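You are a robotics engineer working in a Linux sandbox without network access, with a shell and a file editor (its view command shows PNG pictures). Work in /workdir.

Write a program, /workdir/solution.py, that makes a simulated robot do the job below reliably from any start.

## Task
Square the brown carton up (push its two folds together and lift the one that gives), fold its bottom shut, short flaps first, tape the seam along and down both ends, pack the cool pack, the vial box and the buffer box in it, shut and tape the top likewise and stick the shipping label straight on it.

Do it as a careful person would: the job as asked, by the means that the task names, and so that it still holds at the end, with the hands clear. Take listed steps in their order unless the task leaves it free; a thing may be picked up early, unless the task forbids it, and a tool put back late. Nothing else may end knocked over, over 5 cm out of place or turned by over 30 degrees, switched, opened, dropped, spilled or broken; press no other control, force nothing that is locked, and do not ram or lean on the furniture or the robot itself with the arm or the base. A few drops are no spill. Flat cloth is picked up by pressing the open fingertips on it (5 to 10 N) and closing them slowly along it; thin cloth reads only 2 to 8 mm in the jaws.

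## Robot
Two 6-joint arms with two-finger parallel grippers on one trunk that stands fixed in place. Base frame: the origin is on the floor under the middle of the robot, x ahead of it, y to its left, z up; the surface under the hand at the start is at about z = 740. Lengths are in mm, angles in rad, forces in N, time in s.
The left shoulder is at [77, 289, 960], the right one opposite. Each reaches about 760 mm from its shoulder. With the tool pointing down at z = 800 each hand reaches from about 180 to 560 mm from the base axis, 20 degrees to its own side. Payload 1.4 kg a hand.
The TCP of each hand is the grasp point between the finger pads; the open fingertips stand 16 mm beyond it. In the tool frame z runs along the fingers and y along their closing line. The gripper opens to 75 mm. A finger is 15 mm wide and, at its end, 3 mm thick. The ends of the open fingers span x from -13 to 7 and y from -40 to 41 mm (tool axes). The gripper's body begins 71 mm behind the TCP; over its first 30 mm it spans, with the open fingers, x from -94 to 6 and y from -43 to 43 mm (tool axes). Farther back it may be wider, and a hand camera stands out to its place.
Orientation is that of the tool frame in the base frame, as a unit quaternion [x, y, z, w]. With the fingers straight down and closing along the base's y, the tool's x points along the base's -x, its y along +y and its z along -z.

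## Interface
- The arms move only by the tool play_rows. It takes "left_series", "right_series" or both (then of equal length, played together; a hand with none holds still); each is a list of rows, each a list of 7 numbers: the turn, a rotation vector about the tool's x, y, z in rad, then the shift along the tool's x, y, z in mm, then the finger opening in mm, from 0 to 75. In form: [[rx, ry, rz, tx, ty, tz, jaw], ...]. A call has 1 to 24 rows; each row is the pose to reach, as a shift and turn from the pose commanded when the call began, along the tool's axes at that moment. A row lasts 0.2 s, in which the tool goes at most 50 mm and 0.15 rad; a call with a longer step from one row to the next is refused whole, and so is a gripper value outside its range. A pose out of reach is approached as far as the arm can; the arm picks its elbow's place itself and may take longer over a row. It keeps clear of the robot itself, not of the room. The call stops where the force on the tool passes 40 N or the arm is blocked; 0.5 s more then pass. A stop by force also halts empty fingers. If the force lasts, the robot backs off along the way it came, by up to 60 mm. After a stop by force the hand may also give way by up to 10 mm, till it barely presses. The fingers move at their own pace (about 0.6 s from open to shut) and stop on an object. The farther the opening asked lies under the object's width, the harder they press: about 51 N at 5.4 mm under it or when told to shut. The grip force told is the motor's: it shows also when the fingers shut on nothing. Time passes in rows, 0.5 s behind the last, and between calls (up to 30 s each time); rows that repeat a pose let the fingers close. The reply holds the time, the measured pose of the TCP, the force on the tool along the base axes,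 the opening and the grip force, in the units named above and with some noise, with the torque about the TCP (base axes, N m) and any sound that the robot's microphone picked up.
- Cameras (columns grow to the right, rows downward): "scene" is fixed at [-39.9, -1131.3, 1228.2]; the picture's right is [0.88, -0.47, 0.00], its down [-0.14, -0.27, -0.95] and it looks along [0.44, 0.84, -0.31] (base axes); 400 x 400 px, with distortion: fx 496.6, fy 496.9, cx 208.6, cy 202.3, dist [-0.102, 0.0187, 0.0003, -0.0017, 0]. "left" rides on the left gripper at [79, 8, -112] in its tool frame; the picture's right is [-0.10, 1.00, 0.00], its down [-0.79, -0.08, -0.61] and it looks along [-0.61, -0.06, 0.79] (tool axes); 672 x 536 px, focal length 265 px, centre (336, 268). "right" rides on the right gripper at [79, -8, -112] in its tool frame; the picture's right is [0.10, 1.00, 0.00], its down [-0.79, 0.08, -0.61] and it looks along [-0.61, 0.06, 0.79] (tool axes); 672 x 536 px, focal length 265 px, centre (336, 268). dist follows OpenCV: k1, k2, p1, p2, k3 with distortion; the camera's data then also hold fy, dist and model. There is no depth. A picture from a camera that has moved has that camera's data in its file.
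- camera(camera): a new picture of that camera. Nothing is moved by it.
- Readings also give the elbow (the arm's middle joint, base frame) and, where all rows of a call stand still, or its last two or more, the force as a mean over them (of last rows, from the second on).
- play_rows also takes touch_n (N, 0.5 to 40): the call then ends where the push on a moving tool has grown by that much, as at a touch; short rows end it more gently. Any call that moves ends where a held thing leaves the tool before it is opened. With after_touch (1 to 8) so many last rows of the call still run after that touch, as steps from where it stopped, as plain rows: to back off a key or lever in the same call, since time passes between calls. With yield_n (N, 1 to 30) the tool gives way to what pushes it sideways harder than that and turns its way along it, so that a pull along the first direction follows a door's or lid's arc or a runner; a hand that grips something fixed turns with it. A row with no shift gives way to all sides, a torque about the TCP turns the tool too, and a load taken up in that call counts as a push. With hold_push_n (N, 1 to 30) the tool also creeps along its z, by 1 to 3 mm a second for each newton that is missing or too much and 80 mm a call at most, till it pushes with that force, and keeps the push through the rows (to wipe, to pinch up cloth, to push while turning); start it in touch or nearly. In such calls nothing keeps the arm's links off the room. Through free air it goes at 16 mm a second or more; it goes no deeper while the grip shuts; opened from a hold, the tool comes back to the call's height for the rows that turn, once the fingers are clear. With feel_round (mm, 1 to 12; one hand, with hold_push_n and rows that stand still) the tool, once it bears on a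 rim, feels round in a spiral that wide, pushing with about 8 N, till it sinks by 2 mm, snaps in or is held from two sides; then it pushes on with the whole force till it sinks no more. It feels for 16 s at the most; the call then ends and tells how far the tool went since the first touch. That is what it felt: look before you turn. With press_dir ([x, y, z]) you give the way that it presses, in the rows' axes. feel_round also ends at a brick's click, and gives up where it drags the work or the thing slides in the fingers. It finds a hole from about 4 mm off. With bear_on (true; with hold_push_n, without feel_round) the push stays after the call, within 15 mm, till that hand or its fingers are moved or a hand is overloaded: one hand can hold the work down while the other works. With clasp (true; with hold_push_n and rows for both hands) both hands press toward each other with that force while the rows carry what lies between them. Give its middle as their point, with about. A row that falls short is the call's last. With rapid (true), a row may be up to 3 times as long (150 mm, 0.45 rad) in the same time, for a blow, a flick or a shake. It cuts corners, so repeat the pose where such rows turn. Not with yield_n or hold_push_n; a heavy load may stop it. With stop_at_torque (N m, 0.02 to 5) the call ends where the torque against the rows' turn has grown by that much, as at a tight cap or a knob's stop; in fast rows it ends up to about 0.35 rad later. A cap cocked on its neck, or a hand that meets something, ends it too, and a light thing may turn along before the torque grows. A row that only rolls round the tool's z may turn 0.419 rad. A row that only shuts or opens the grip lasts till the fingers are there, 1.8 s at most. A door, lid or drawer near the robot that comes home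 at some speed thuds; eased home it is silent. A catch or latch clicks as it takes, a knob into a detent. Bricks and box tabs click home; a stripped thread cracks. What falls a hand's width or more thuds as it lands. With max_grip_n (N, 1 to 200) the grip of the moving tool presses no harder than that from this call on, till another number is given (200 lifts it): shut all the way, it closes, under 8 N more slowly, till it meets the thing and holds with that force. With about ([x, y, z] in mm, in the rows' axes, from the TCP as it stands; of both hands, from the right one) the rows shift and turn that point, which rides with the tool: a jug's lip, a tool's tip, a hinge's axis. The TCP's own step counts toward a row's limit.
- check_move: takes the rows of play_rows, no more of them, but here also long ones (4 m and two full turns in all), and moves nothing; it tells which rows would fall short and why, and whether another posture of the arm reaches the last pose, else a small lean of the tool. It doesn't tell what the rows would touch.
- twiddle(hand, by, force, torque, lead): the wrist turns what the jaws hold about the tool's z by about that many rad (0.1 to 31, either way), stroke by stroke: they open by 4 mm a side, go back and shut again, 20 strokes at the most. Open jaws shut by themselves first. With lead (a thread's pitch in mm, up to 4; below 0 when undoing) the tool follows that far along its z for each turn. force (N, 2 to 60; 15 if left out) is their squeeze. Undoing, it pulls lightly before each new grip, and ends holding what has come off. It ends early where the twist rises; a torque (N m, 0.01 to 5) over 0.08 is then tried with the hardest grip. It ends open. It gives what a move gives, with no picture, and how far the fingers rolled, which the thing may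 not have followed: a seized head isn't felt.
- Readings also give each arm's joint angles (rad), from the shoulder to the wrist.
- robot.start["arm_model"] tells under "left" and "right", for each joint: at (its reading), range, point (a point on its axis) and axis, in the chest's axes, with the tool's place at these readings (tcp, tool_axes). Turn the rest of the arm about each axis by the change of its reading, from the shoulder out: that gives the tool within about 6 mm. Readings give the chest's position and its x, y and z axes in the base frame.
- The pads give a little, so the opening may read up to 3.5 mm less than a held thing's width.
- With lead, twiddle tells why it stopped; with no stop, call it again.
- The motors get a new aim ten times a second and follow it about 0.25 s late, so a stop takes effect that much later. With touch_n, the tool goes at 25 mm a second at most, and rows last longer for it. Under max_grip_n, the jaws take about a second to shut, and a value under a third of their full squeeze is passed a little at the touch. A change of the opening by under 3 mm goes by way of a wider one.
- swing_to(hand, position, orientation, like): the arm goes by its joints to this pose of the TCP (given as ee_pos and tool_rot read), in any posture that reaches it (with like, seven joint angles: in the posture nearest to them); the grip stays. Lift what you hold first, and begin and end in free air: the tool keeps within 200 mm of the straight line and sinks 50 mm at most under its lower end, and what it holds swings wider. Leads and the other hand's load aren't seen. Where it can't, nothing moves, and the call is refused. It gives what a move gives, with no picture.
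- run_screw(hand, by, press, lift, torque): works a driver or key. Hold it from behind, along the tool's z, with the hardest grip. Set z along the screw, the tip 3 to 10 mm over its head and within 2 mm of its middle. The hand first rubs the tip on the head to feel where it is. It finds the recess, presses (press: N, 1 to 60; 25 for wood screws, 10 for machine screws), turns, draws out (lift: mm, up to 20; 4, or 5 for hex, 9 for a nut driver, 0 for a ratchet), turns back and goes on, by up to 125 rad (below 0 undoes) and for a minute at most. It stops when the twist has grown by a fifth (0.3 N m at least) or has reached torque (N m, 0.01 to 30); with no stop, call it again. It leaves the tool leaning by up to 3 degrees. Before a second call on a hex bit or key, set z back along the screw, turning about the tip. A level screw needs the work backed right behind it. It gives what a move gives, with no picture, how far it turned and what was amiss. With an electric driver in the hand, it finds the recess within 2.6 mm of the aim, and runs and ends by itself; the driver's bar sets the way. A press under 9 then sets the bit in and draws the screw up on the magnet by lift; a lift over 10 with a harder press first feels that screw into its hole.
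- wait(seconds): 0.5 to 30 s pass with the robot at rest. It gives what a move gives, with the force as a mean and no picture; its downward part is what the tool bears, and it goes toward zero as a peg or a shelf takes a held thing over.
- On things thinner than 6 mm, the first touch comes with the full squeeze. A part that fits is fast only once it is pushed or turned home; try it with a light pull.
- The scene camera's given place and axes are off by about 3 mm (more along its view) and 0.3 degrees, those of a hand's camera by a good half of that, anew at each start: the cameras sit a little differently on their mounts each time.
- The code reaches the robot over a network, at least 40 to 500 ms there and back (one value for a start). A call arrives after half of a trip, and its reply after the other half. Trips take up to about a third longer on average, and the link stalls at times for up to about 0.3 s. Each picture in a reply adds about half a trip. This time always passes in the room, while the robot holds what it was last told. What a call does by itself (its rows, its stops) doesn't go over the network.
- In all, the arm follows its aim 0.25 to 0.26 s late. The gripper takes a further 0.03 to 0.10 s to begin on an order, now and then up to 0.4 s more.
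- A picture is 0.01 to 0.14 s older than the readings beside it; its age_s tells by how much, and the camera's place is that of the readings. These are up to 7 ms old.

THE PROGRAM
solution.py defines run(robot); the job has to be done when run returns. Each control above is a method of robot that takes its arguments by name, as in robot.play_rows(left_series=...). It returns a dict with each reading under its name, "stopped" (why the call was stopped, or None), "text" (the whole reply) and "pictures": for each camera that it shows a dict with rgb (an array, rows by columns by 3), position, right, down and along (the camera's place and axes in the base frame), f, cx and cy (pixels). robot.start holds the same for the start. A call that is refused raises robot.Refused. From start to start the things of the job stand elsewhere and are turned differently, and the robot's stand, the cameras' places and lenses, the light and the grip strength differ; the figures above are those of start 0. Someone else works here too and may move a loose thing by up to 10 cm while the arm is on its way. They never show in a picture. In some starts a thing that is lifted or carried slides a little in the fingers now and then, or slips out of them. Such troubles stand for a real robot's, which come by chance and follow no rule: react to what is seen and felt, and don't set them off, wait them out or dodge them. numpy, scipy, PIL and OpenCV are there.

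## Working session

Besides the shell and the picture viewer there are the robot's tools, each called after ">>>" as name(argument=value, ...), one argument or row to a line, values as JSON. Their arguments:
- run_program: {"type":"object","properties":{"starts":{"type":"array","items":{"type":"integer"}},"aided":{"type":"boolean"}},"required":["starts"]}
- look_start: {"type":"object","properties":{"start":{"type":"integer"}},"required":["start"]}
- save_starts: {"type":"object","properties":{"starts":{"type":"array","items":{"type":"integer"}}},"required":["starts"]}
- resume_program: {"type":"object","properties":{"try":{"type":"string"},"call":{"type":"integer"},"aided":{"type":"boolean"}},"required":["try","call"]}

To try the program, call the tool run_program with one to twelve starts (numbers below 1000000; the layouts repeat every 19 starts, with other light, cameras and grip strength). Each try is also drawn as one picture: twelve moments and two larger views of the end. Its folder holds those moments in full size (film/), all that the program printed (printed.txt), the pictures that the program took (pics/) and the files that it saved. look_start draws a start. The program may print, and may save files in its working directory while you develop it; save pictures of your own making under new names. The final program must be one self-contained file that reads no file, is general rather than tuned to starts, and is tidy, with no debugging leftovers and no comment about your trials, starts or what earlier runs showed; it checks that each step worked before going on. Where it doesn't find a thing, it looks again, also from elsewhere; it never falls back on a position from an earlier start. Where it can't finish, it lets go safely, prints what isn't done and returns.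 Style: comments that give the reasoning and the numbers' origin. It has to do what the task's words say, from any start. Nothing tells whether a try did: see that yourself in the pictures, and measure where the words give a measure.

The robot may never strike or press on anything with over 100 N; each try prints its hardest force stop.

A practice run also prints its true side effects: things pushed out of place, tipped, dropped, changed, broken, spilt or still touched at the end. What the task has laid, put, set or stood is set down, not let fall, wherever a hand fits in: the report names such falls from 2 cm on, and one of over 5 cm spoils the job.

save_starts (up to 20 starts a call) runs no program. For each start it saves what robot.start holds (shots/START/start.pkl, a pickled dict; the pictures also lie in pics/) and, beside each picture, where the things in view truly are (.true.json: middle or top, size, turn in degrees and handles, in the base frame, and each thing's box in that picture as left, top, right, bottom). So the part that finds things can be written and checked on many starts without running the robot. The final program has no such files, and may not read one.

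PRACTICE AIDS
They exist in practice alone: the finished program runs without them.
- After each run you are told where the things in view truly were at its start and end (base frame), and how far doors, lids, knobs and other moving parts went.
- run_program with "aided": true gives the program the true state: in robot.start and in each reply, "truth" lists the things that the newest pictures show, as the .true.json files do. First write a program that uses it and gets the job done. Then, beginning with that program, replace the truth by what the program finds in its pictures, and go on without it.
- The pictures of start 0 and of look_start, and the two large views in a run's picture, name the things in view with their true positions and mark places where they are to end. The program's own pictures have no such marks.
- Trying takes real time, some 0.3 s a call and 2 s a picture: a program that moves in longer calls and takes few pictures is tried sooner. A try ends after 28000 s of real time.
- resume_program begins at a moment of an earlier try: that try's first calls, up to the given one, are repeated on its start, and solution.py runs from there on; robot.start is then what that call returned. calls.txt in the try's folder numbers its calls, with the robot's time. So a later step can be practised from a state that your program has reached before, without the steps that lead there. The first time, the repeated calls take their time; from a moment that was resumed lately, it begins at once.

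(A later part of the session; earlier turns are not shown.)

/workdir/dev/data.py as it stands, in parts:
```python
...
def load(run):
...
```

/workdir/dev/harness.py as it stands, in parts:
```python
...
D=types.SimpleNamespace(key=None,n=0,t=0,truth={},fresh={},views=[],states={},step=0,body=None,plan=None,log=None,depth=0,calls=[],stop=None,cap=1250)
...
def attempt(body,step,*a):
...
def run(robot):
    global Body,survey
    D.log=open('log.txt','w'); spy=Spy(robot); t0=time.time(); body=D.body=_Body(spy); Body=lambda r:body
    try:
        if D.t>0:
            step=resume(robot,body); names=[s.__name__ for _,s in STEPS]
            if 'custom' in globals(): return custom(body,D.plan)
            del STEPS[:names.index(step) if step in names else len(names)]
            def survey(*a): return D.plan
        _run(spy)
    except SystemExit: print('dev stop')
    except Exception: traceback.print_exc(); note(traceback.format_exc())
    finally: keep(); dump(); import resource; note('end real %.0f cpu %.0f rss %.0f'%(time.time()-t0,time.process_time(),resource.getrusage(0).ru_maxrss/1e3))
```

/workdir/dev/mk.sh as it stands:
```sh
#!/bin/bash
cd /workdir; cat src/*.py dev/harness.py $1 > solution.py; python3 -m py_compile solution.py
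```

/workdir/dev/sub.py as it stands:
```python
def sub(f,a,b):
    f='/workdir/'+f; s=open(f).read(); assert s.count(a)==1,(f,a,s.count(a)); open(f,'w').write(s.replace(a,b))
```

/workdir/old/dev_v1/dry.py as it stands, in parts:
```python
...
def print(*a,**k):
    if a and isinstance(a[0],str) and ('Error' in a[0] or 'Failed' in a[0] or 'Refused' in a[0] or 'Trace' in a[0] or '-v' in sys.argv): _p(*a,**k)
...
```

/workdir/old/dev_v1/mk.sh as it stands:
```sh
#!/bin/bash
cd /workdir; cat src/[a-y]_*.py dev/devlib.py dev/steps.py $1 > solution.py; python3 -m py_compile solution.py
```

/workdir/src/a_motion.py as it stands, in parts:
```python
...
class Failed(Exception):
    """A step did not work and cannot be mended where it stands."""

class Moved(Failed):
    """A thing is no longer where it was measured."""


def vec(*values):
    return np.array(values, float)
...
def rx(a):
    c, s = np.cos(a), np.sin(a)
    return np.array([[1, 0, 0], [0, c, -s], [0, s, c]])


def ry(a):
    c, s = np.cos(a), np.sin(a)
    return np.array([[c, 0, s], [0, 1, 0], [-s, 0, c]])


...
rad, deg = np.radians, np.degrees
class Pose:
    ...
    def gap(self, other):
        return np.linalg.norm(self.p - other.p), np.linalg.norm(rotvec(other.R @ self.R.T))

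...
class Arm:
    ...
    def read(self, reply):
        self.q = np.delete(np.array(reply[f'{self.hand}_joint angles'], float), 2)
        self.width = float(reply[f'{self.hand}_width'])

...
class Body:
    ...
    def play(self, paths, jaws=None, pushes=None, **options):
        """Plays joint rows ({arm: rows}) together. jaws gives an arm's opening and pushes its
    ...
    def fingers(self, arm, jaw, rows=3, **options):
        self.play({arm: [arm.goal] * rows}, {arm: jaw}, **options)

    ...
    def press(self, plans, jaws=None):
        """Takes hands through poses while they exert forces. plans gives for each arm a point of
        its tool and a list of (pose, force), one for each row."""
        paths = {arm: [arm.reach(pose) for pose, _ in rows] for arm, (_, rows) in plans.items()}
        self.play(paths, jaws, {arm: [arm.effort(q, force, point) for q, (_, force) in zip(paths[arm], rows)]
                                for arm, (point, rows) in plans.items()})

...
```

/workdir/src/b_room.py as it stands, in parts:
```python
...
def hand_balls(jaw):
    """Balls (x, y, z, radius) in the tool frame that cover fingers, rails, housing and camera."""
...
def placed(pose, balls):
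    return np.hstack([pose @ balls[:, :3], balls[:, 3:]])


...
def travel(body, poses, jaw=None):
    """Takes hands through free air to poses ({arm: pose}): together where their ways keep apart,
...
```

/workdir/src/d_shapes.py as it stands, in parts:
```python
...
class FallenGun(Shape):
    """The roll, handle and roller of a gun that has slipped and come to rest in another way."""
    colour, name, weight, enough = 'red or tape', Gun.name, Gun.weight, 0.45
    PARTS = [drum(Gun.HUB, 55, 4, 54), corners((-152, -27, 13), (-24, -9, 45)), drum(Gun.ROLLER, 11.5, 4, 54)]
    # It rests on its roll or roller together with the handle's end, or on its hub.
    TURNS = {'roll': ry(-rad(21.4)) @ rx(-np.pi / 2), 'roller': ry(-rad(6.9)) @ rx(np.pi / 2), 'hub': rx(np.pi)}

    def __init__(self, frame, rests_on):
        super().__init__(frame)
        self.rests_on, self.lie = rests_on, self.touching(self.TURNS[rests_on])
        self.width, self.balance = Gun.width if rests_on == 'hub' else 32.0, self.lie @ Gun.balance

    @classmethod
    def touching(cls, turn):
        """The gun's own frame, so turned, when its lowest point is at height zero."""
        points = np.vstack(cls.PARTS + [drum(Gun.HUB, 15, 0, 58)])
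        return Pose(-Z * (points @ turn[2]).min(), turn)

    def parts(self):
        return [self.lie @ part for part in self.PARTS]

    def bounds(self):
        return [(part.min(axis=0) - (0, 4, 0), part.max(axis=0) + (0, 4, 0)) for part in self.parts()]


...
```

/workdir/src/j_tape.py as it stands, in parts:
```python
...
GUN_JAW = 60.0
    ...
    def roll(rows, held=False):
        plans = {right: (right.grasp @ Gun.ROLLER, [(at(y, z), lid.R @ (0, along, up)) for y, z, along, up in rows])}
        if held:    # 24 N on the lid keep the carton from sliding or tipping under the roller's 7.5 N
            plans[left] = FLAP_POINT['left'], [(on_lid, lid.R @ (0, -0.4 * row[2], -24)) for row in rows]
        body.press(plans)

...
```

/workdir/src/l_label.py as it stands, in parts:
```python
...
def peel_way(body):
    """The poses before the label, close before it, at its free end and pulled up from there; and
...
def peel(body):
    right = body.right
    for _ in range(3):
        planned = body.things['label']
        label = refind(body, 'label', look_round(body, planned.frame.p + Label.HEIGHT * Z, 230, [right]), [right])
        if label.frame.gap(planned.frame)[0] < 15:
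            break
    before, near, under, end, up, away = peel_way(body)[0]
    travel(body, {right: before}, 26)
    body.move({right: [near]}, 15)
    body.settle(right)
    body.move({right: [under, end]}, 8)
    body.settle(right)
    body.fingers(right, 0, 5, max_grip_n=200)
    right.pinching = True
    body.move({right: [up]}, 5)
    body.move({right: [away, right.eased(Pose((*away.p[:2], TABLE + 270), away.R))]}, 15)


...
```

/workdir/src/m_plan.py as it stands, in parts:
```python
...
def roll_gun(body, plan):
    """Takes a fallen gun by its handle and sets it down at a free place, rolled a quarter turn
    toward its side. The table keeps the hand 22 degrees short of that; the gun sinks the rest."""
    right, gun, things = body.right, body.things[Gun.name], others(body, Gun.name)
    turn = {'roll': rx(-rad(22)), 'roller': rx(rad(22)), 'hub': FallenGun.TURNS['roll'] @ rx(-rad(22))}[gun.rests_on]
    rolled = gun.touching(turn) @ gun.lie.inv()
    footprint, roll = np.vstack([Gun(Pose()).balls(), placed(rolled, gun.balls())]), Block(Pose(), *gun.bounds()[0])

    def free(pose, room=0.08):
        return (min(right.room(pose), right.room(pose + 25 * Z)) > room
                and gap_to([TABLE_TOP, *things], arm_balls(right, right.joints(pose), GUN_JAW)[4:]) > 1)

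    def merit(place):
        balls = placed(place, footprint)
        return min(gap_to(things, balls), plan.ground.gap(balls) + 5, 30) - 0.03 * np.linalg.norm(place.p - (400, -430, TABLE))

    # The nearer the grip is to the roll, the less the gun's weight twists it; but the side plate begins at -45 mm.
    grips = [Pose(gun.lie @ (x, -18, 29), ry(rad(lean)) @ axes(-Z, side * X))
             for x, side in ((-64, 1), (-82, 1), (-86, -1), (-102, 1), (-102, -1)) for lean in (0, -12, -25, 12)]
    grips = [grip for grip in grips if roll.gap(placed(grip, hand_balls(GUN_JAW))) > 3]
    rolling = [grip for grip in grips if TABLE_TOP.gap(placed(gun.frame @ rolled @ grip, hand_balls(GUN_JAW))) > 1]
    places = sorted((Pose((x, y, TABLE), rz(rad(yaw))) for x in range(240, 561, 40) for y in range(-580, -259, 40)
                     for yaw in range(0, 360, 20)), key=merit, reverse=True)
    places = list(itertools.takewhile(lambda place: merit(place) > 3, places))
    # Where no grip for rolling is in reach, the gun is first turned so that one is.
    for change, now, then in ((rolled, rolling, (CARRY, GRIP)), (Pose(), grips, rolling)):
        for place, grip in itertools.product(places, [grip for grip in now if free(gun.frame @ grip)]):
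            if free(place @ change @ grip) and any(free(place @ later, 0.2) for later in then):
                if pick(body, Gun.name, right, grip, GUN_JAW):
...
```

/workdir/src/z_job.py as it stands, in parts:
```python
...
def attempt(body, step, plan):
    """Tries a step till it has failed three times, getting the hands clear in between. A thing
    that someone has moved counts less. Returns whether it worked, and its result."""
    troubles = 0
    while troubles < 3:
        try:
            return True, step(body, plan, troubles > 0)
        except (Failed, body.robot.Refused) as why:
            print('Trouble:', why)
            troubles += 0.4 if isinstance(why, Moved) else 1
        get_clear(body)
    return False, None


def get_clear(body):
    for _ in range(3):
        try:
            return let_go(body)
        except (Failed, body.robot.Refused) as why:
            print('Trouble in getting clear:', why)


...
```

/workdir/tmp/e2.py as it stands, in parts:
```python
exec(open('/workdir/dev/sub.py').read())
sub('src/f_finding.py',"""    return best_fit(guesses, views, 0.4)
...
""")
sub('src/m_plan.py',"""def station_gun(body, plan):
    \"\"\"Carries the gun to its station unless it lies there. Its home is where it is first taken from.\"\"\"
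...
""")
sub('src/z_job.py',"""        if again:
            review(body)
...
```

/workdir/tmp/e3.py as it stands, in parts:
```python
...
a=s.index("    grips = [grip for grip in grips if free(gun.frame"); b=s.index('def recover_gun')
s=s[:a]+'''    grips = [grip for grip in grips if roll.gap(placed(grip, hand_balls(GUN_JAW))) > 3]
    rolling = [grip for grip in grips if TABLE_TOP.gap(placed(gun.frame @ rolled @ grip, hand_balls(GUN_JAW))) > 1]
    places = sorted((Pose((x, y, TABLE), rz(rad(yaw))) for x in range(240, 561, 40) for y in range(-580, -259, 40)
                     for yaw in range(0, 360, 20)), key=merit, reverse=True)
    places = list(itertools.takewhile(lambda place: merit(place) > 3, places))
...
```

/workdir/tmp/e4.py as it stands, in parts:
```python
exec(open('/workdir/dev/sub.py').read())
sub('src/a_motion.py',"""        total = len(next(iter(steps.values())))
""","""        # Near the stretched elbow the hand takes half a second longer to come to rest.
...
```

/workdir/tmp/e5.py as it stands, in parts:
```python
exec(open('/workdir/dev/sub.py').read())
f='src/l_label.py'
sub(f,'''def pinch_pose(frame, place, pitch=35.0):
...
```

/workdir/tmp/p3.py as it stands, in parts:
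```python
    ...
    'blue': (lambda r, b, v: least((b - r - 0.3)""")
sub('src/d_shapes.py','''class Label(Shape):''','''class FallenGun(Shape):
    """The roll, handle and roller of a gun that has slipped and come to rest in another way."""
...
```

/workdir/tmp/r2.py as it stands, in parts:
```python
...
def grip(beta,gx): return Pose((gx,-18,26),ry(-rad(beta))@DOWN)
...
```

```bash
cd /workdir && cat src/g_looking.py; sed -n 1,110p src/f_finding.py
```

```text
# ------------------------------------------------------------- looking again

def vantage(body, arm, target, eye):
    """A free pose, well within reach, from which the camera sees the target from about there."""
    options = []
    for back in (0, 40, 90, 150):
        place = eye + back * unit(arm_base(arm.hand) + (220, 0, 130) - eye)
        for roll in rad(np.arange(-105, 106, 15)):
            pose = aimed(arm, place, target, roll)
            q = arm.joints(pose)
            if joint_room(q) > 0.15 and q[1] > -0.6:
                options.append((min(joint_room(q), 0.5) - 0.1 * abs(roll) - back / 200, pose, q))
    for _, pose, q in sorted(options, key=lambda option: -option[0]):
        if clearance(body, arm, q, OPEN, alone=not body.arms[OTHER[arm.hand]].busy) > 20:
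            return pose
    return None


def look(body, sights):
    """Pictures by the hands' cameras ({arm: (target, eye)}), as far as the arms get there."""
    poses = {arm: vantage(body, arm, vec(*target), vec(*eye)) for arm, (target, eye) in sights.items()}
    poses = {arm: pose for arm, pose in poses.items() if pose}
    together = len(poses) == 2 and arms_gap({arm: arm.reach(pose) for arm, pose in poses.items()}) > 45
    views = []
    for group in [poses] if together else [{arm: pose} for arm, pose in poses.items()]:
        travel(body, group, OPEN)
        views += [snap_view(body, arm) for arm in group]
    return views


def look_round(body, point, distance, arms):
    """Pictures of a point from two sides, by these arms or the nearer of them."""
    views = []
    arms = [arm for arm in arms if point[1] * arm.side > -130] or arms[:1]
    for turn in (0.5, -0.4)[:3 - len(arms)]:
        ways = {arm: rz(-turn * arm.side) @ unit((arm_base(arm.hand) - point) * (1, 1, 0)) for arm in arms}
        views += look(body, {arm: (point, point + distance * unit(0.55 * way + Z)) for arm, way in ways.items()})
    return views


def find(name, views, faces=1):
    finders = {'carton': find_flat, Gun.name: find_gun, 'label': find_label}
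    return finders[name](views) if name in finders else find_item(name, views, faces)


def search(body, name, near, arms, faces=1):
    """Looks for a thing round a point, and then over the whole table."""
    places = [near] + [vec(430, y, TABLE) for y in sorted((-450, -150, 150, 380), key=lambda y: abs(y - near[1]))]
    for place in places:
        views = look_round(body, place, 330, arms)
        thing = find(name, views, faces) if views else None
        if thing:
            return thing
    raise Failed(f'the {name} is not to be seen')


def refind(body, name, views, arms):
    """Measures a thing anew in these views. If it has been moved, these arms search for it."""
    old = body.things[name]
    thing = fit(old.moved(old.frame), views)
    if thing.support < thing.enough:
        thing = search(body, name, old.frame.p, arms, 3 if name in ITEMS else 1)
    body.things[name] = thing
    return thing


def stays(body, name, *arms):
    """A last look from where the hands wait: someone may have moved the thing since it was
    measured. Its outline has to be there still, and must not fit clearly better farther off."""
    thing, views = body.things[name], [snap_view(body, arm) for arm in arms]
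    near, far = (fit(thing.moved(thing.frame), views, reaches) for reaches in ((8, 6, 4, 3), (24, 16, 10, 6, 4, 3)))
    if far.support > near.support + 0.12 or near.frame.gap(thing.frame)[0] > 12:
        near = far
    return near.support > 0.8 * thing.enough and near.frame.gap(thing.frame)[0] < 12


def confirm(body, name, *arms):
    if not stays(body, name, *arms):
        raise Moved(f'the {name} is not where it was')


def view_box(body, arms, second=False):
    """Pictures of the whole carton from above its ends, or else from above its near corners."""
    box = body.things['carton']
    foot, height = box.frame.p, np.vstack(box.parts())[:, 2].max()
    x, y = (-190, 200) if second else (0, 270)
    return look(body, {arm: (foot + height / 4 * Z, foot + (x, y * arm.side, 280 + 0.42 * height)) for arm in arms})


def read_flaps(box, views):
    """Gives each upper flap the angle at which the carton's silhouette takes in the most
    cardboard and the least of anything else. One that shows nowhere keeps its angle."""
    gains = [np.where(view.hidden, 0, view.tone('card')[0] / np.float32(128) - 1)[::2, ::2] for view in views]

    def cover(view, solids):
        mask = np.zeros(gains[0].shape, np.uint8)
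        for solid in solids:
            cv2.fillConvexPoly(mask, cv2.convexHull(np.int32(np.clip(view.project(solid), -9000, 9000) * 4)), 1, shift=3)
        return mask > 0

    for k in (2, 3, 0, 1):
        solids, angles = box.solids(), np.r_[box.x[5 + k], rad(np.arange(0, 91, 15))]
        left_over = [gain * ~cover(view, solids[:k + 1] + solids[k + 2:]) for view, gain in zip(views, gains)]
        flaps = [box.with_flaps(np.full(4, angle)).solids()[k + 1] for angle in angles]
        scores = [sum(gain[cover(view, [flap])].sum() for view, gain in zip(views, left_over)) for flap in flaps]
        box.x[5 + k] = angles[np.argmax(scores - 40 * np.abs(angles - angles[0]))]


def fit_box(guess, views):
    """The outline is followed only where it is near, so the flaps are read from the areas."""
    box = fit(guess.moved(guess.frame), views)
    box.x[5:] = guess.x[5:]
    read_flaps(box, views)
    box.spread = np.r_[box.spread[:5], [0.04] * 4]
    return fit(box, views, (10, 6, 4, 3))


def search_box(body, guesses, views):
    """The carton in one of these stances: in the pictures at hand, or anywhere on the table."""
    arms = [arm for arm in body.both if not arm.busy]
    for y in (None, 200, -200):
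        if y:
            views = views + look_round(body, vec(400, y, TABLE + 40), 400, arms)
        found = [box for box in (find_box(views, guess.stance, guess.x[5:]) for guess in guesses) if box]
        if found:
            return max(found, key=lambda box: box.support)
    raise Failed('the carton does not stand as it should')


def measure(body, *guesses):
    """Looks at the squared carton with the free hands and takes the guess that fits best. Where
    none does, it searches and then looks again. Returns the carton and the pictures."""
    for _ in range(3):
        body.things['carton'], views = guesses[0], []
        for second in (False, True):
            views += view_box(body, [arm for arm in body.both if not arm.busy], second)
            box = max((fit_box(guess, views) for guess in guesses), key=lambda box: box.support)
            if box.support > 0.85 and len(views) > 1:
                break
        if box.support < Box.enough:
            guesses = [search_box(body, guesses, views)]
        elif box.frame.gap(guesses[0].frame)[0] > 70:
            guesses = [box]
        else:
            break
    else:
        raise Failed('the carton does not stand as it should')
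    if abs(wrap(box.x[2])) > np.pi / 2 and not box.stance.startswith('lying'):
        box.x = box.x[[0, 1, 2, 3, 4, 6, 5, 8, 7]] + np.pi * np.eye(9)[2]     # the same, told from its other end
    box.x[2] = wrap(box.x[2])
    body.things['carton'] = box
    return box, views


# ------------------------------------------------------------ finding things

def patches(mask, points, smallest):
    """The connected patches of a mask with at least so many mm², the largest first, as xy points."""
    labels, count = ndimage.label(mask)
    cell = np.linalg.norm(points[1, 0] - points[0, 0]) ** 2
    sizes = np.bincount(labels.ravel(), minlength=count + 1)[1:] * cell
    return [points[labels == k + 1][:, :2] for k in np.argsort(-sizes) if sizes[k] >= smallest]


def oblong(patch):
    """The frame (x along it) and the sides of the least rectangle round a patch."""
    centre, sides, angle = cv2.minAreaRect(patch.astype(np.float32))
    return Pose((*centre, TABLE), rz(rad(angle + 90 * (sides[1] > sides[0])))), sorted(sides, reverse=True)


def closed(mask, cells):
    return cv2.morphologyEx(mask.astype(np.uint8), cv2.MORPH_CLOSE, np.ones((cells, cells))) > 0


def nearest(views, point, count):
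    """The views that show a point best."""
    def merit(view):
        seen = view.sample(view.rgb, plane(Pose(point), (-60, -60), (61, 61), 30))[1].mean()
        sight = view.pose.p - point
        return seen * sight[2] / np.linalg.norm(sight) ** 2
    return sorted(views, key=merit, reverse=True)[:count]


def best_fit(guesses, views, least_support, **options):
    shapes = [fit(guess, nearest(views, guess.frame.p, 5), **options) for guess in guesses]
    return max((shape for shape in shapes if shape.support >= least_support), key=lambda shape: shape.support, default=None)


def find_flat(views):
    grid = whole_table(8)
    mask = cv2.morphologyEx(np.uint8(vote(views, 'card', grid) > 0.55), cv2.MORPH_OPEN, np.ones((9, 9))) > 0
    for patch in patches(mask, grid, 30000)[:1]:
        # Things that touch it may spoil the patch, so lay its known size over that at all angles.
        cells = patch[::7]
        def cover(yaw):
            local = cells @ rz(yaw)[:2, :2]
            middle = np.median(local, axis=0)
            return (np.abs(local - middle) < (125, 185)).all(axis=1).sum(), rz(yaw)[:2, :2] @ middle
        yaw = max(rad(np.arange(-90, 90)), key=lambda yaw: cover(yaw)[0])
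        middle = Pose((*cover(yaw)[1], TABLE), rz(yaw))
        flat = best_fit([Flat(middle @ Pose((0, 75, 0)))], views, 0.35)
        if flat is None:
            return None
        # The slits between the upper flaps lie 35 mm off the middle, toward the left fold.
        middle = flat.frame @ Pose((0, -75, 12))
        def slit(frame):
            grid = plane(frame, (-120, 23), (121, 48), 1)
            shade = [view.sample(view.rgb[..., 0], grid) for view in nearest(views, frame.p, 6)]
            rows = np.vstack([light[seen.all(axis=1) & (np.abs(np.arange(-120, 121)) > 56)] for light, seen in shade]) + 1.0
            return np.mean(1 - rows[:, 8:17].min(axis=1) / np.median(rows, axis=1)) if len(rows) else 0
        middle = max((middle, middle @ Pose(R=rz(np.pi))), key=slit)
        return fit(Flat(middle @ Pose((0, 75, 0))), nearest(views, middle.p, 8), (6, 4, 3))
    return None


def find_item(name, views, faces=1):
    """The item as it lay at first or, after a fall, on any of its three faces; or None."""
    (length, width, height), _, colour = ITEMS[name]
    grid = whole_table(height)
    mask = closed(vote(views, colour, grid) > 0.5, 5)
    best = None
    for patch in patches(mask, grid, 250 if colour == 'purple' else 900)[:2]:
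        frame, _ = oblong(patch)
        # The vial box is found by its stripe, which runs along one edge.
        shifts = (-21, 21) if colour == 'purple' else (0,)
        for size in ((length, width, height), (length, height, width), (width, height, length))[:faces]:
            guesses = [Item(frame @ Pose((0, shift, 0)), name, size) for shift in shifts]
            item = best_fit(guesses, views, 0.3, reaches=(14, 10, 7, 5, 4, 3))
            if item and (best is None or item.support > best.support + 0.12):
                best = item
    return best


def find_gun(views):
    grid = whole_table(45)
    red = patches(vote(views, 'red', grid) > 0.5, grid, 900)[:4]
    guesses = []
    for hub, handle in itertools.permutations(red, 2):
        way = hub.mean(axis=0) - handle.mean(axis=0)
        if 80 < np.linalg.norm(way) < 170 and oblong(handle)[1][0] / oblong(handle)[1][1] > oblong(hub)[1][0] / oblong(hub)[1][1]:
            turn = rz(np.arctan2(way[1], way[0]) - np.arctan2(26, 125))
            guesses.append(Gun(Pose(np.r_[hub.mean(axis=0), TABLE] - turn @ Gun.HUB, turn)))
    return best_fit(guesses, views, 0.4) or find_fallen_gun(views)


def find_fallen_gun(views):
    """For each way to rest, lays points inside its handle, roll and roller over the table at all angles."""
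    inside = np.array([(x, y, 29) for x, y in ((-145, -18), (-95, -18), (-45, -18), (83, 8), (37, 54), (37, -38), (-9, 8), (143, -52))])
    guesses = []
    for rests_on in FallenGun.TURNS:
        points, options = FallenGun(Pose(), rests_on).lie @ inside, []
        shares = [vote(views, 'red' if k < 3 else 'red or tape', whole_table(point[2])) for k, point in enumerate(points)]
        for turn in map(rz, rad(np.arange(0, 360, 12))):
            score = cv2.blur(sum(np.roll(share, np.int32(-(turn @ point)[:2] / 2), (0, 1)) for share, point in zip(shares, points)), (7, 7))
            options.append((score.max(), np.unravel_index(score.argmax(), score.shape), turn))
        for _, at, turn in sorted(options, key=lambda option: -option[0])[:3]:
            guesses.append(FallenGun(Pose(whole_table()[at], turn), rests_on))
    return best_fit(guesses, views, FallenGun.enough)


def find_label(views):
    """White paper of the label's size, with none round it."""
```

```bash
cd /workdir && grep -n "Moved" src/*.py dev/harness.py; cat > tmp/e1.py <<'EOF'
exec(open('dev/sub.py').read())
sub('src/a_motion.py', '''class Moved(Failed):
    """A thing is no longer where it was measured."""


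''', '')
sub('src/g_looking.py', "raise Moved(", "raise Failed(")
sub('src/z_job.py', '''    """Tries a step till it has failed three times, getting the hands clear in between. A thing
    that someone has moved counts less. Returns whether it worked, and its result."""
    troubles = 0
    while troubles < 3:
        try:
            return True, step(body, plan, troubles > 0)
        except (Failed, body.robot.Refused) as why:
            print('Trouble:', why)
            troubles += 0.4 if isinstance(why, Moved) else 1
''', '''    """Tries a step, getting the hands clear after each failure. Things may slip or be moved
    several times within one step. Returns whether it worked, and its result."""
    for troubles in range(8):
        try:
            return True, step(body, plan, troubles > 0)
        except (Failed, body.robot.Refused) as why:
            print('Trouble:', why)
''')
sub('src/l_label.py', '''    body.fingers(right, 0, 5, max_grip_n=200)
    right.pinching = True
''', '''    right.pinching = True
    body.fingers(right, 0, 5, max_grip_n=200)
''')
sub('src/d_shapes.py', '''    # It rests on its roll or roller together with the handle's end, or on its hub.
    TURNS = {'roll': ry(-rad(21.4)) @ rx(-np.pi / 2), 'roller': ry(-rad(6.9)) @ rx(np.pi / 2), 'hub': rx(np.pi)}
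''', '''    # It rests on its roll or roller together with the handle's end, on both of those, or on its hub.
    TURNS = {'roll': ry(-rad(21.4)) @ rx(-np.pi / 2), 'roller': ry(-rad(6.9)) @ rx(np.pi / 2),
             'both': ry(rad(50.4)) @ rx(-np.pi / 2), 'hub': rx(np.pi)}
''')
sub('src/m_plan.py', '''    turn = {'roll': rx(-rad(22)), 'roller': rx(rad(22)), 'hub': FallenGun.TURNS['roll'] @ rx(-rad(22))}[gun.rests_on]
''', '''    turn = {'roller': rx(rad(22)), 'hub': FallenGun.TURNS['roll'] @ rx(-rad(22))}.get(gun.rests_on, rx(-rad(22)))
''')
sub('src/m_plan.py', '''for lean in (0, -12, -25, 12)]
    grips = [grip for grip in grips if roll.gap(placed(grip, hand_balls(GUN_JAW))) > 3]
''', '''for lean in (0, -12, -25, 12, 25, 38, 50)]
    grips = [grip for grip in grips if abs(grip.R[:, 2] @ gun.lie.R[:, 0]) < np.sin(rad(35))
             and roll.gap(placed(grip, hand_balls(GUN_JAW))) > 3]
''')
EOF
python3 tmp/e1.py; dev/mk.sh; python3 - <<'EOF'
import pickle
S=pickle.load(open('/workdir/runs/079_start28/states.pkl','rb'))
print([k[0] for k in S][-30:])
S=pickle.load(open('/workdir/runs/079_start25/states.pkl','rb'))
print([k[0] for k in S][-15:])
EOF
sed -n 770,790p runs/079_start25/calls.txt
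```

```text
src/a_motion.py:24:class Moved(Failed):
src/g_looking.py:81:        raise Moved(f'the {name} is not where it was')
src/z_job.py:144:            troubles += 0.4 if isinstance(why, Moved) else 1
[129.6, 175.2, 187.3, 282.5, 300.4, 389.7, 428.3, 492.2, 596.9, 607.7, 641.9, 665.1, 746.0, 751.1, 815.8, 888.4, 925.6, 985.1, 1045.4, 1046.5]
[1067.8, 1086.2, 1138.9, 1271.9, 1282.0, 1320.9, 1343.3, 1423.2, 1432.4, 1472.6, 1481.6, 1565.8, 1649.1, 1678.6, 1697.1]
770 1445.8 s camera
771 1446.0 s camera
772 1447.6 s play_rows
773 1447.7 s camera
774 1448.0 s camera
775 1452.7 s play_rows
776 1452.9 s camera
777 1457.2 s play_rows
778 1457.3 s camera
779 1461.8 s play_rows
780 1463.0 s play_rows
781 1464.0 s play_rows
782 1465.1 s play_rows
783 1466.8 s play_rows
784 1467.9 s play_rows
785 1469.0 s play_rows
786 1470.0 s play_rows
787 1471.0 s play_rows
788 1471.8 s swing_to
789 1472.6 s swing_to
790 1473.8 s play_rows
```

```bash
cd /workdir && cat > tmp/x1.py <<'EOF'

def custom(body, plan):
    name=D.resumed
    def step(b,p,a): return globals()[name](b,p,True)
    step.__name__=name
    get_clear(body); attempt(body, step, plan)
EOF
sed -i 's/step=resume(robot,body); names/step=D.resumed=resume(robot,body); names/' dev/harness.py; dev/mk.sh tmp/x1.py
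```

```text
(no output)
```

>>> resume_program(
  try="079_start28",
  call=362,
  aided=true,
)

```text
start 28: the program ran to its end; ended at 744 s after 0 calls; force stops 0; side effects: none; picture: runs/080_start28/film.png
truly, at the start (base frame, mm): brown carton middle [383.0, -23.0, 742.0], turned -117.0 degrees; cool pack middle [440.0, 337.0, 752.0], turned -68.0 degrees; brown carton inside top [343.0, -3.0, 818.0], turned -117.0 degrees; vial box middle [306.0, 315.0, 760.0], turned -119.0 degrees; buffer box middle [402.0, 186.0, 758.0], turned -163.0 degrees; shipping label middle [600.0, -295.0, 815.0], turned -101.0 degrees; brown carton back wall middle [315.0, -157.0, 751.0], turned to 178.0 degrees (shut 90.0, open 0.0); brown carton back bottom flap middle [236.0, -116.0, 751.0], turned to 0.0 degrees (shut 90.0, open 0.0); brown carton front bottom flap middle [304.0, 17.0, 742.0], turned to 0.0 degrees (shut 90.0, open 0.0); brown carton left wall middle [399.0, 8.0, 748.0], turned to 2.0 degrees (shut 90.0, open 0.0); brown carton left bottom flap middle [323.0, 47.0, 748.0], turned to 0.0 degrees (shut 90.0, open 0.0); brown carton back top flap middle [394.0, -197.0, 751.0], turned to 0.0 degrees (shut 90.0, open 0.0); brown carton front top flap middle [462.0, -64.0, 742.0], turned to 0.0 degrees (shut 90.0, open 0.0); brown carton left top flap middle [475.0, -31.0, 748.0], turned to 0.0 degrees (shut 90.0, open 0.0); leaflet middle [649.0, 68.0, 873.0], turned -99.0 degrees; red tape gun middle [383.0, -373.0, 769.0], turned 5.0 degrees
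truly, at the end (base frame, mm): brown carton middle [444.0, 50.0, 866.0], turned 93.0 degrees; cool pack middle [440.0, 337.0, 752.0], turned -68.0 degrees; brown carton inside top [368.0, 46.0, 911.0], turned 93.0 degrees; vial box middle [306.0, 315.0, 760.0], turned -119.0 degrees; buffer box middle [535.0, 391.0, 758.0], turned -89.0 degrees; shipping label middle [600.0, -295.0, 815.0], turned -101.0 degrees; red tape gun middle [449.0, -416.0, 769.0], turned 88.0 degrees; brown carton right wall middle [361.0, 158.0, 866.0], turned to 89.3 degrees (shut 90.0, open 0.0); brown carton right bottom flap middle [363.0, 120.0, 911.0], turned to 92.8 degrees (shut 90.0, open 0.0); brown carton right top flap middle [361.0, 158.0, 782.0], turned to 0.0 degrees (shut 90.0, open 0.0); brown carton left wall middle [374.0, -65.0, 866.0], turned to 89.3 degrees (shut 90.0, open 0.0); brown carton back bottom flap middle [329.0, 45.0, 917.0], turned to 90.4 degrees (shut 90.0, open 0.0); brown carton front bottom flap middle [406.0, 48.0, 917.0], turned to 90.5 degrees (shut 90.0, open 0.0); label feeder middle [625.0, -300.0, 777.0], turned -101.0 degrees; brown carton left bottom flap middle [372.0, -27.0, 911.0], turned to 93.7 degrees (shut 90.0, open 0.0); brown carton back wall middle [291.0, 43.0, 866.0], turned to 90.7 degrees (shut 90.0, open 0.0)
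truly, parts that move: brown carton back wall turns from 90 (shut) to 0 (open) degrees: 178 at the start, 45 to 178 on the way, 90.7 at the end; brown carton back bottom flap turns from 90 (shut) to 0 (open) degrees: 0 at the start, -0.3 to 90.8 on the way, 90.4 at the end; brown carton front bottom flap turns from 90 (shut) to 0 (open) degrees: 0 at the start, 0 to 90.7 on the way, 90.5 at the end; brown carton left wall turns from 90 (shut) to 0 (open) degrees: 2 at the start, 2 to 135 on the way, 89.3 at the end; brown carton left bottom flap turns from 90 (shut) to 0 (open) degrees: 0 at the start, 0 to 145.7 on the way, 93.7 at the end; brown carton back top flap turns from 90 (shut) to 0 (open) degrees: 0 at the start, 0 to 2.8 on the way, 1 at the end; brown carton front top flap turns from 90 (shut) to 0 (open) degrees: 0 at the start, -1.2 to 0.1 on the way, -0.3 at the end; brown carton left top flap turns from 90 (shut) to 0 (open) degrees: 0 at the start, 0 to 0.8 on the way, 0.8 at the end
Traceback (most recent call last):
  File "solution.py", line 3066, in run
    step=D.resumed=resume(robot,body); names=[s.__name__ for _,s in STEPS]
                   ~~~~~~^^^^^^^^^^^^
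  File "solution.py", line 3055, in resume
    else: raise RuntimeError('no state')
          ^^^^^^^^^^^^^^^^^^^^^^^^^^^^^^
RuntimeError: no state
```

```bash
cd /workdir; ls -t tmp dev | head -70; grep -l "FallenGun" tmp/*.py dev/*.py
```

```text
dev:
harness.py
__pycache__
dry.py
lib.py
rv.py
lg.sh
calls.py
sub.py
mk.sh
data.py
crop.py
devlib.py
mont.py

tmp:
x1.py
e1.py
__pycache__
m.png
o1.txt
dry_18.txt
o2.txt
dry_11.txt
dry_14.txt
dry_7.txt
dry_8.txt
dry_5.txt
dry_0.txt
dry_6.txt
t28.py
t27.py
t26.py
t25.py
t24.py
o.png
e5.py
o_145.png
o_611.png
e4.py
e3.py
t23.py
e2.py
t22.py
p3.py
t21.py
p2.py
t20.py
t19.py
t18.py
p1.py
t17.py
t16.py
t15.py
b.png
a.png
t14.py
t13.py
t12.py
t11.py
t10.py
t9.py
t8.py
t7.py
t6.py
t5.py
m2.png
dry_3.txt
t4.py
t3.py
tmp/e1.py
tmp/e2.py
tmp/p3.py
tmp/t23.py
dev/harness.py
```

```bash
cd /workdir && for f in tmp/e2.py tmp/e3.py tmp/e4.py tmp/e5.py; do echo "--- $f"; head -40 $f | cut -c1-200; done
```

```text
--- tmp/e2.py
exec(open('/workdir/dev/sub.py').read())
sub('src/f_finding.py',"""    return best_fit(guesses, views, 0.4)


def find_fallen""","""    return best_fit(guesses, views, 0.4) or find_fallen_gun(views)


def find_fallen""")
sub('src/h_handling.py',"""    body.move({arm: [arm.eased(pose + 50 * Z, 0.03), arm.eased(pose + 100 * Z)]})


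def slide_rows""","""    out = pose - 50 * pose.R[:, 2]
    body.move({arm: [arm.eased(out, 0.03), arm.eased(out + 50 * Z)]})


def slide_rows""")
sub('src/h_handling.py','at a frame on the table and draws the hand up.','at a frame on the table and draws the hand back and up.')
sub('src/j_tape.py',"""def take_gun(body, grip):
    if not any(pick(body, Gun.name, body.right, grip, GUN_JAW) for _ in range(4)):
        raise Failed('the tape gun cannot be taken')


def carry_gun(body, frame):
    take_gun(body, CARRY)
    put(body, body.right, frame, GUN_JAW)
""","""def take_gun(body, *grips):
    \"\"\"By the first of these grips that is in reach.\"\"\"
    for _ in range(4):
        gun = body.things[Gun.name]
        grip = max(grips, key=lambda grip: min(body.right.room(gun.frame @ grip), 0.05))
        if isinstance(gun, Gun) and pick(body, Gun.name, body.right, grip, GUN_JAW):
            return
    raise Failed('the tape gun cannot be taken')
""")
sub('src/m_plan.py',"""def station_gun(body, plan):
    \"\"\"Carries the gun to its station unless it lies there. Its home is where it is first taken from.\"\"\"
    if plan.station is None or max(body.things[Gun.name].frame.gap(plan.station) / vec(25, 0.2)) > 1:
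        take_gun(body, CARRY)
        gun = body.right.thing
        plan.home = plan.home or gun.frame
--- tmp/e3.py
s=open('/workdir/src/m_plan.py').read()
a=s.index("    grips = [grip for grip in grips if free(gun.frame"); b=s.index('def recover_gun')
s=s[:a]+'''    grips = [grip for grip in grips if roll.gap(placed(grip, hand_balls(GUN_JAW))) > 3]
    rolling = [grip for grip in grips if TABLE_TOP.gap(placed(gun.frame @ rolled @ grip, hand_balls(GUN_JAW))) > 1]
    places = sorted((Pose((x, y, TABLE), rz(rad(yaw))) for x in range(240, 561, 40) for y in range(-580, -259, 40)
                     for yaw in range(0, 360, 20)), key=merit, reverse=True)
    places = list(itertools.takewhile(lambda place: merit(place) > 3, places))
    # Where no grip for rolling is in reach, the gun is first turned so that one is.
    for change, now, then in ((rolled, rolling, (CARRY, GRIP)), (Pose(), grips, rolling)):
        for place, grip in itertools.product(places, [grip for grip in now if free(gun.frame @ grip)]):
            if free(place @ change @ grip) and any(free(place @ later, 0.2) for later in then):
                if pick(body, Gun.name, right, grip, GUN_JAW):
                    put(body, right, place @ change, GUN_JAW)
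                    body.things[Gun.name] = gun.moved(place)
                return
    raise Failed('the tape gun has fallen where it cannot be picked up')


'''+s[b:]
s=s.replace("""    def free(pose):
        return (min(right.room(pose), right.room(pose + 25 * Z)) > 0.06""","""    def free(pose, room=0.08):
        return (min(right.room(pose), right.room(pose + 25 * Z)) > room""")
open('/workdir/src/m_plan.py','w').write(s)
--- tmp/e4.py
exec(open('/workdir/dev/sub.py').read())
sub('src/a_motion.py',"""        total = len(next(iter(steps.values())))
""","""        # Near the stretched elbow the hand takes half a second longer to come to rest.
        if any(row[2] < 0.8 for rows in steps.values() for row in rows[-4:]):
            steps = {arm: rows + rows[-1:] * 3 for arm, rows in steps.items()}

        total = len(next(iter(steps.values())))
""")
--- tmp/e5.py
exec(open('/workdir/dev/sub.py').read())
f='src/l_label.py'
sub(f,'''def pinch_pose(frame, place, pitch=35.0):
    """Fingers along the label and pitched down, one above it and one below."""
    return pointing(frame, place, ry(rad(pitch)) @ axes(X, Y))


def peel_poses(label):
    """Before the label, close before it, at its free end, and pulled up from there."""
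    frame, back = label.frame @ Pose((PINCH - 57, 0, Label.HEIGHT)), ry(rad(35)) @ -X
    return [pinch_pose(frame, place) for place in (70 * back + 20 * Z, 35 * back, (-12, 0, 3), (0, 0, 0), (30, 0, 83), (-40, 0, 140))]
''','''def pinch_pose(frame, place, pitch, swivel):
    """Fingers along the label and pitched down, one above it and one below. They may be
    swivelled in their pads' plane, which leaves the label's bend as it is."""
    return pointing(frame, place, ry(rad(pitch)) @ rz(rad(swivel)) @ axes(X, Y))


def peel_way(body):
    """The poses before the label, close before it, at its free end and pulled up from there; and
    the least swivel (degrees) with which the wrist reaches them."""
    frame, back = body.things['label'].frame @ Pose((PINCH - 57, 0, Label.HEIGHT)), ry(rad(35)) @ -X
    for swivel in (0, 5, 10, 15, 20):
        poses = [pinch_pose(frame, place, 35, swivel) for place in (55 * back + 12 * Z, 33 * back, (-12, 0, 3), (0, 0, 0), (30, 0, 83), (-20, 0, 140))]
        if min(map(body.right.room, poses)) > 0.05:
            break
    return poses, swivel
''')
sub(f,"    before, near, under, end, up, away = peel_poses(label)\n","    before, near, under, end, up, away = peel_way(body)[0]\n")
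sub(f,"peel_poses(body.things['label'])\n    travel(body, {right: away})","peel_way(body)[0]\n    travel(body, {right: away})")
sub(f,"""    frame = lid @ Pose((LABEL_X, 0, 0), rz(np.pi / 2))

    def at(slope, up=0.0):
        \"\"\"It hangs from the fingers at a slope of 48 degrees, with 101 mm between its ends.\"\"\"
        return pinch_pose(frame, ry(rad(slope)) @ (-101, 0, 0) + (57, 0, up), np.interp(slope, (10, 48), (31, 35)))
""","""    frame, swivel = lid @ Pose((LABEL_X, 0, 0), rz(np.pi / 2)), peel_way(body)[1]

    def at(slope, up=0.0):
        \"\"\"It hangs from the fingers at a slope of 48 degrees, with 101 mm between its ends.
        Swivelled fingers have to stay steeper, to keep their roots off the lid.\"\"\"
        pitch = np.interp(slope, (10, 48), (31 + 0.6 * swivel, 35))
```

```bash
cd /workdir && cat > dev/unused.py <<'EOF'
import ast,re,glob,collections
src=''.join(open(f).read() for f in sorted(glob.glob('/workdir/src/*.py')))
tree=ast.parse(src)
loads=collections.Counter(); kw=set()
for n in ast.walk(tree):
    if isinstance(n,ast.Name) and isinstance(n.ctx,ast.Load): loads[n.id]+=1
    if isinstance(n,ast.Attribute) and isinstance(n.ctx,ast.Load): loads[n.attr]+=1
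for n in ast.walk(tree):
    if isinstance(n,(ast.FunctionDef,ast.ClassDef)) and not loads[n.name] and not n.name.startswith('__'): print('unused def',n.name)
    if isinstance(n,ast.Attribute) and isinstance(n.ctx,ast.Store) and not loads[n.attr]: print('unused attr',n.attr)
    if isinstance(n,ast.alias) and not loads[n.asname or n.name]: print('unused import',n.name)
    if isinstance(n,ast.FunctionDef):
        used={m.id for m in ast.walk(n) if isinstance(m,ast.Name) and isinstance(m.ctx,ast.Load)}
        st={m.id for m in ast.walk(n) if isinstance(m,ast.Name) and isinstance(m.ctx,ast.Store)}|{a.arg for a in n.args.args}
        u=st-used-{'_','self','cls'}
        if u: print('unused local',n.name,u)
for n in tree.body:
    if isinstance(n,ast.Assign):
        for m in ast.walk(n):
            if isinstance(m,ast.Name) and isinstance(m.ctx,ast.Store) and not loads[m.id]: print('unused global',m.id)
import builtins
defined={m.id for m in ast.walk(tree) if isinstance(m,ast.Name) and isinstance(m.ctx,ast.Store)}|{m.name for m in ast.walk(tree) if isinstance(m,(ast.FunctionDef,ast.ClassDef,ast.ExceptHandler))}|{m.arg for m in ast.walk(tree) if isinstance(m,ast.arg)}|{m.asname or m.name for m in ast.walk(tree) if isinstance(m,ast.alias)}|set(dir(builtins))
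print('undefined',{m.id for m in ast.walk(tree) if isinstance(m,ast.Name)}-defined)
print('longest',max(map(len,src.splitlines())),'lines',len(src.splitlines()))
EOF
python3 dev/unused.py; grep -n "press(.*jaws\|press(.*}, {" src/*.py | head
```

```text
unused local unpeel {'under'}
unused local survey {'plan', 'again'}
unused local turn_over {'again'}
unused local label_carton {'again'}
unused def run
undefined set()
longest 151 lines 2927
src/a_motion.py:467:    def press(self, plans, jaws=None):
```

```bash
cd /workdir && grep -n -A3 "\.press(" src/i_carton.py src/k_packing.py | grep -n "jaw" ; cat > tmp/e1.py <<'EOF'
exec(open('dev/sub.py').read())
sub('src/l_label.py', '''    before, near, under, end, up, away = peel_way(body)[0]
    travel(body, {right: away})''', '''    before, near, _, end, up, away = peel_way(body)[0]
    travel(body, {right: away})''')
EOF
python3 tmp/e1.py; python3 - <<'EOF'
import ast,glob
src=''.join(open(f).read() for f in sorted(glob.glob('/workdir/src/*.py')))
for n in ast.walk(ast.parse(src)):
    if isinstance(n,ast.Call) and isinstance(n.func,ast.Attribute) and n.func.attr=='press' and (len(n.args)>1 or n.keywords): print(n.lineno)
EOF
```

```text
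(no output)
```

```bash
cd /workdir && cat > tmp/e1.py <<'EOF'
exec(open('dev/sub.py').read())
sub('src/a_motion.py', 'def press(self, plans, jaws=None):', 'def press(self, plans):')
sub('src/a_motion.py', 'self.play(paths, jaws, {arm: [arm.effort', 'self.play(paths, None, {arm: [arm.effort')
EOF
python3 tmp/e1.py; cat src/*.py > solution.py; python3 -m py_compile solution.py; cp -r src bak/src_081
```

```text
(no output)
```

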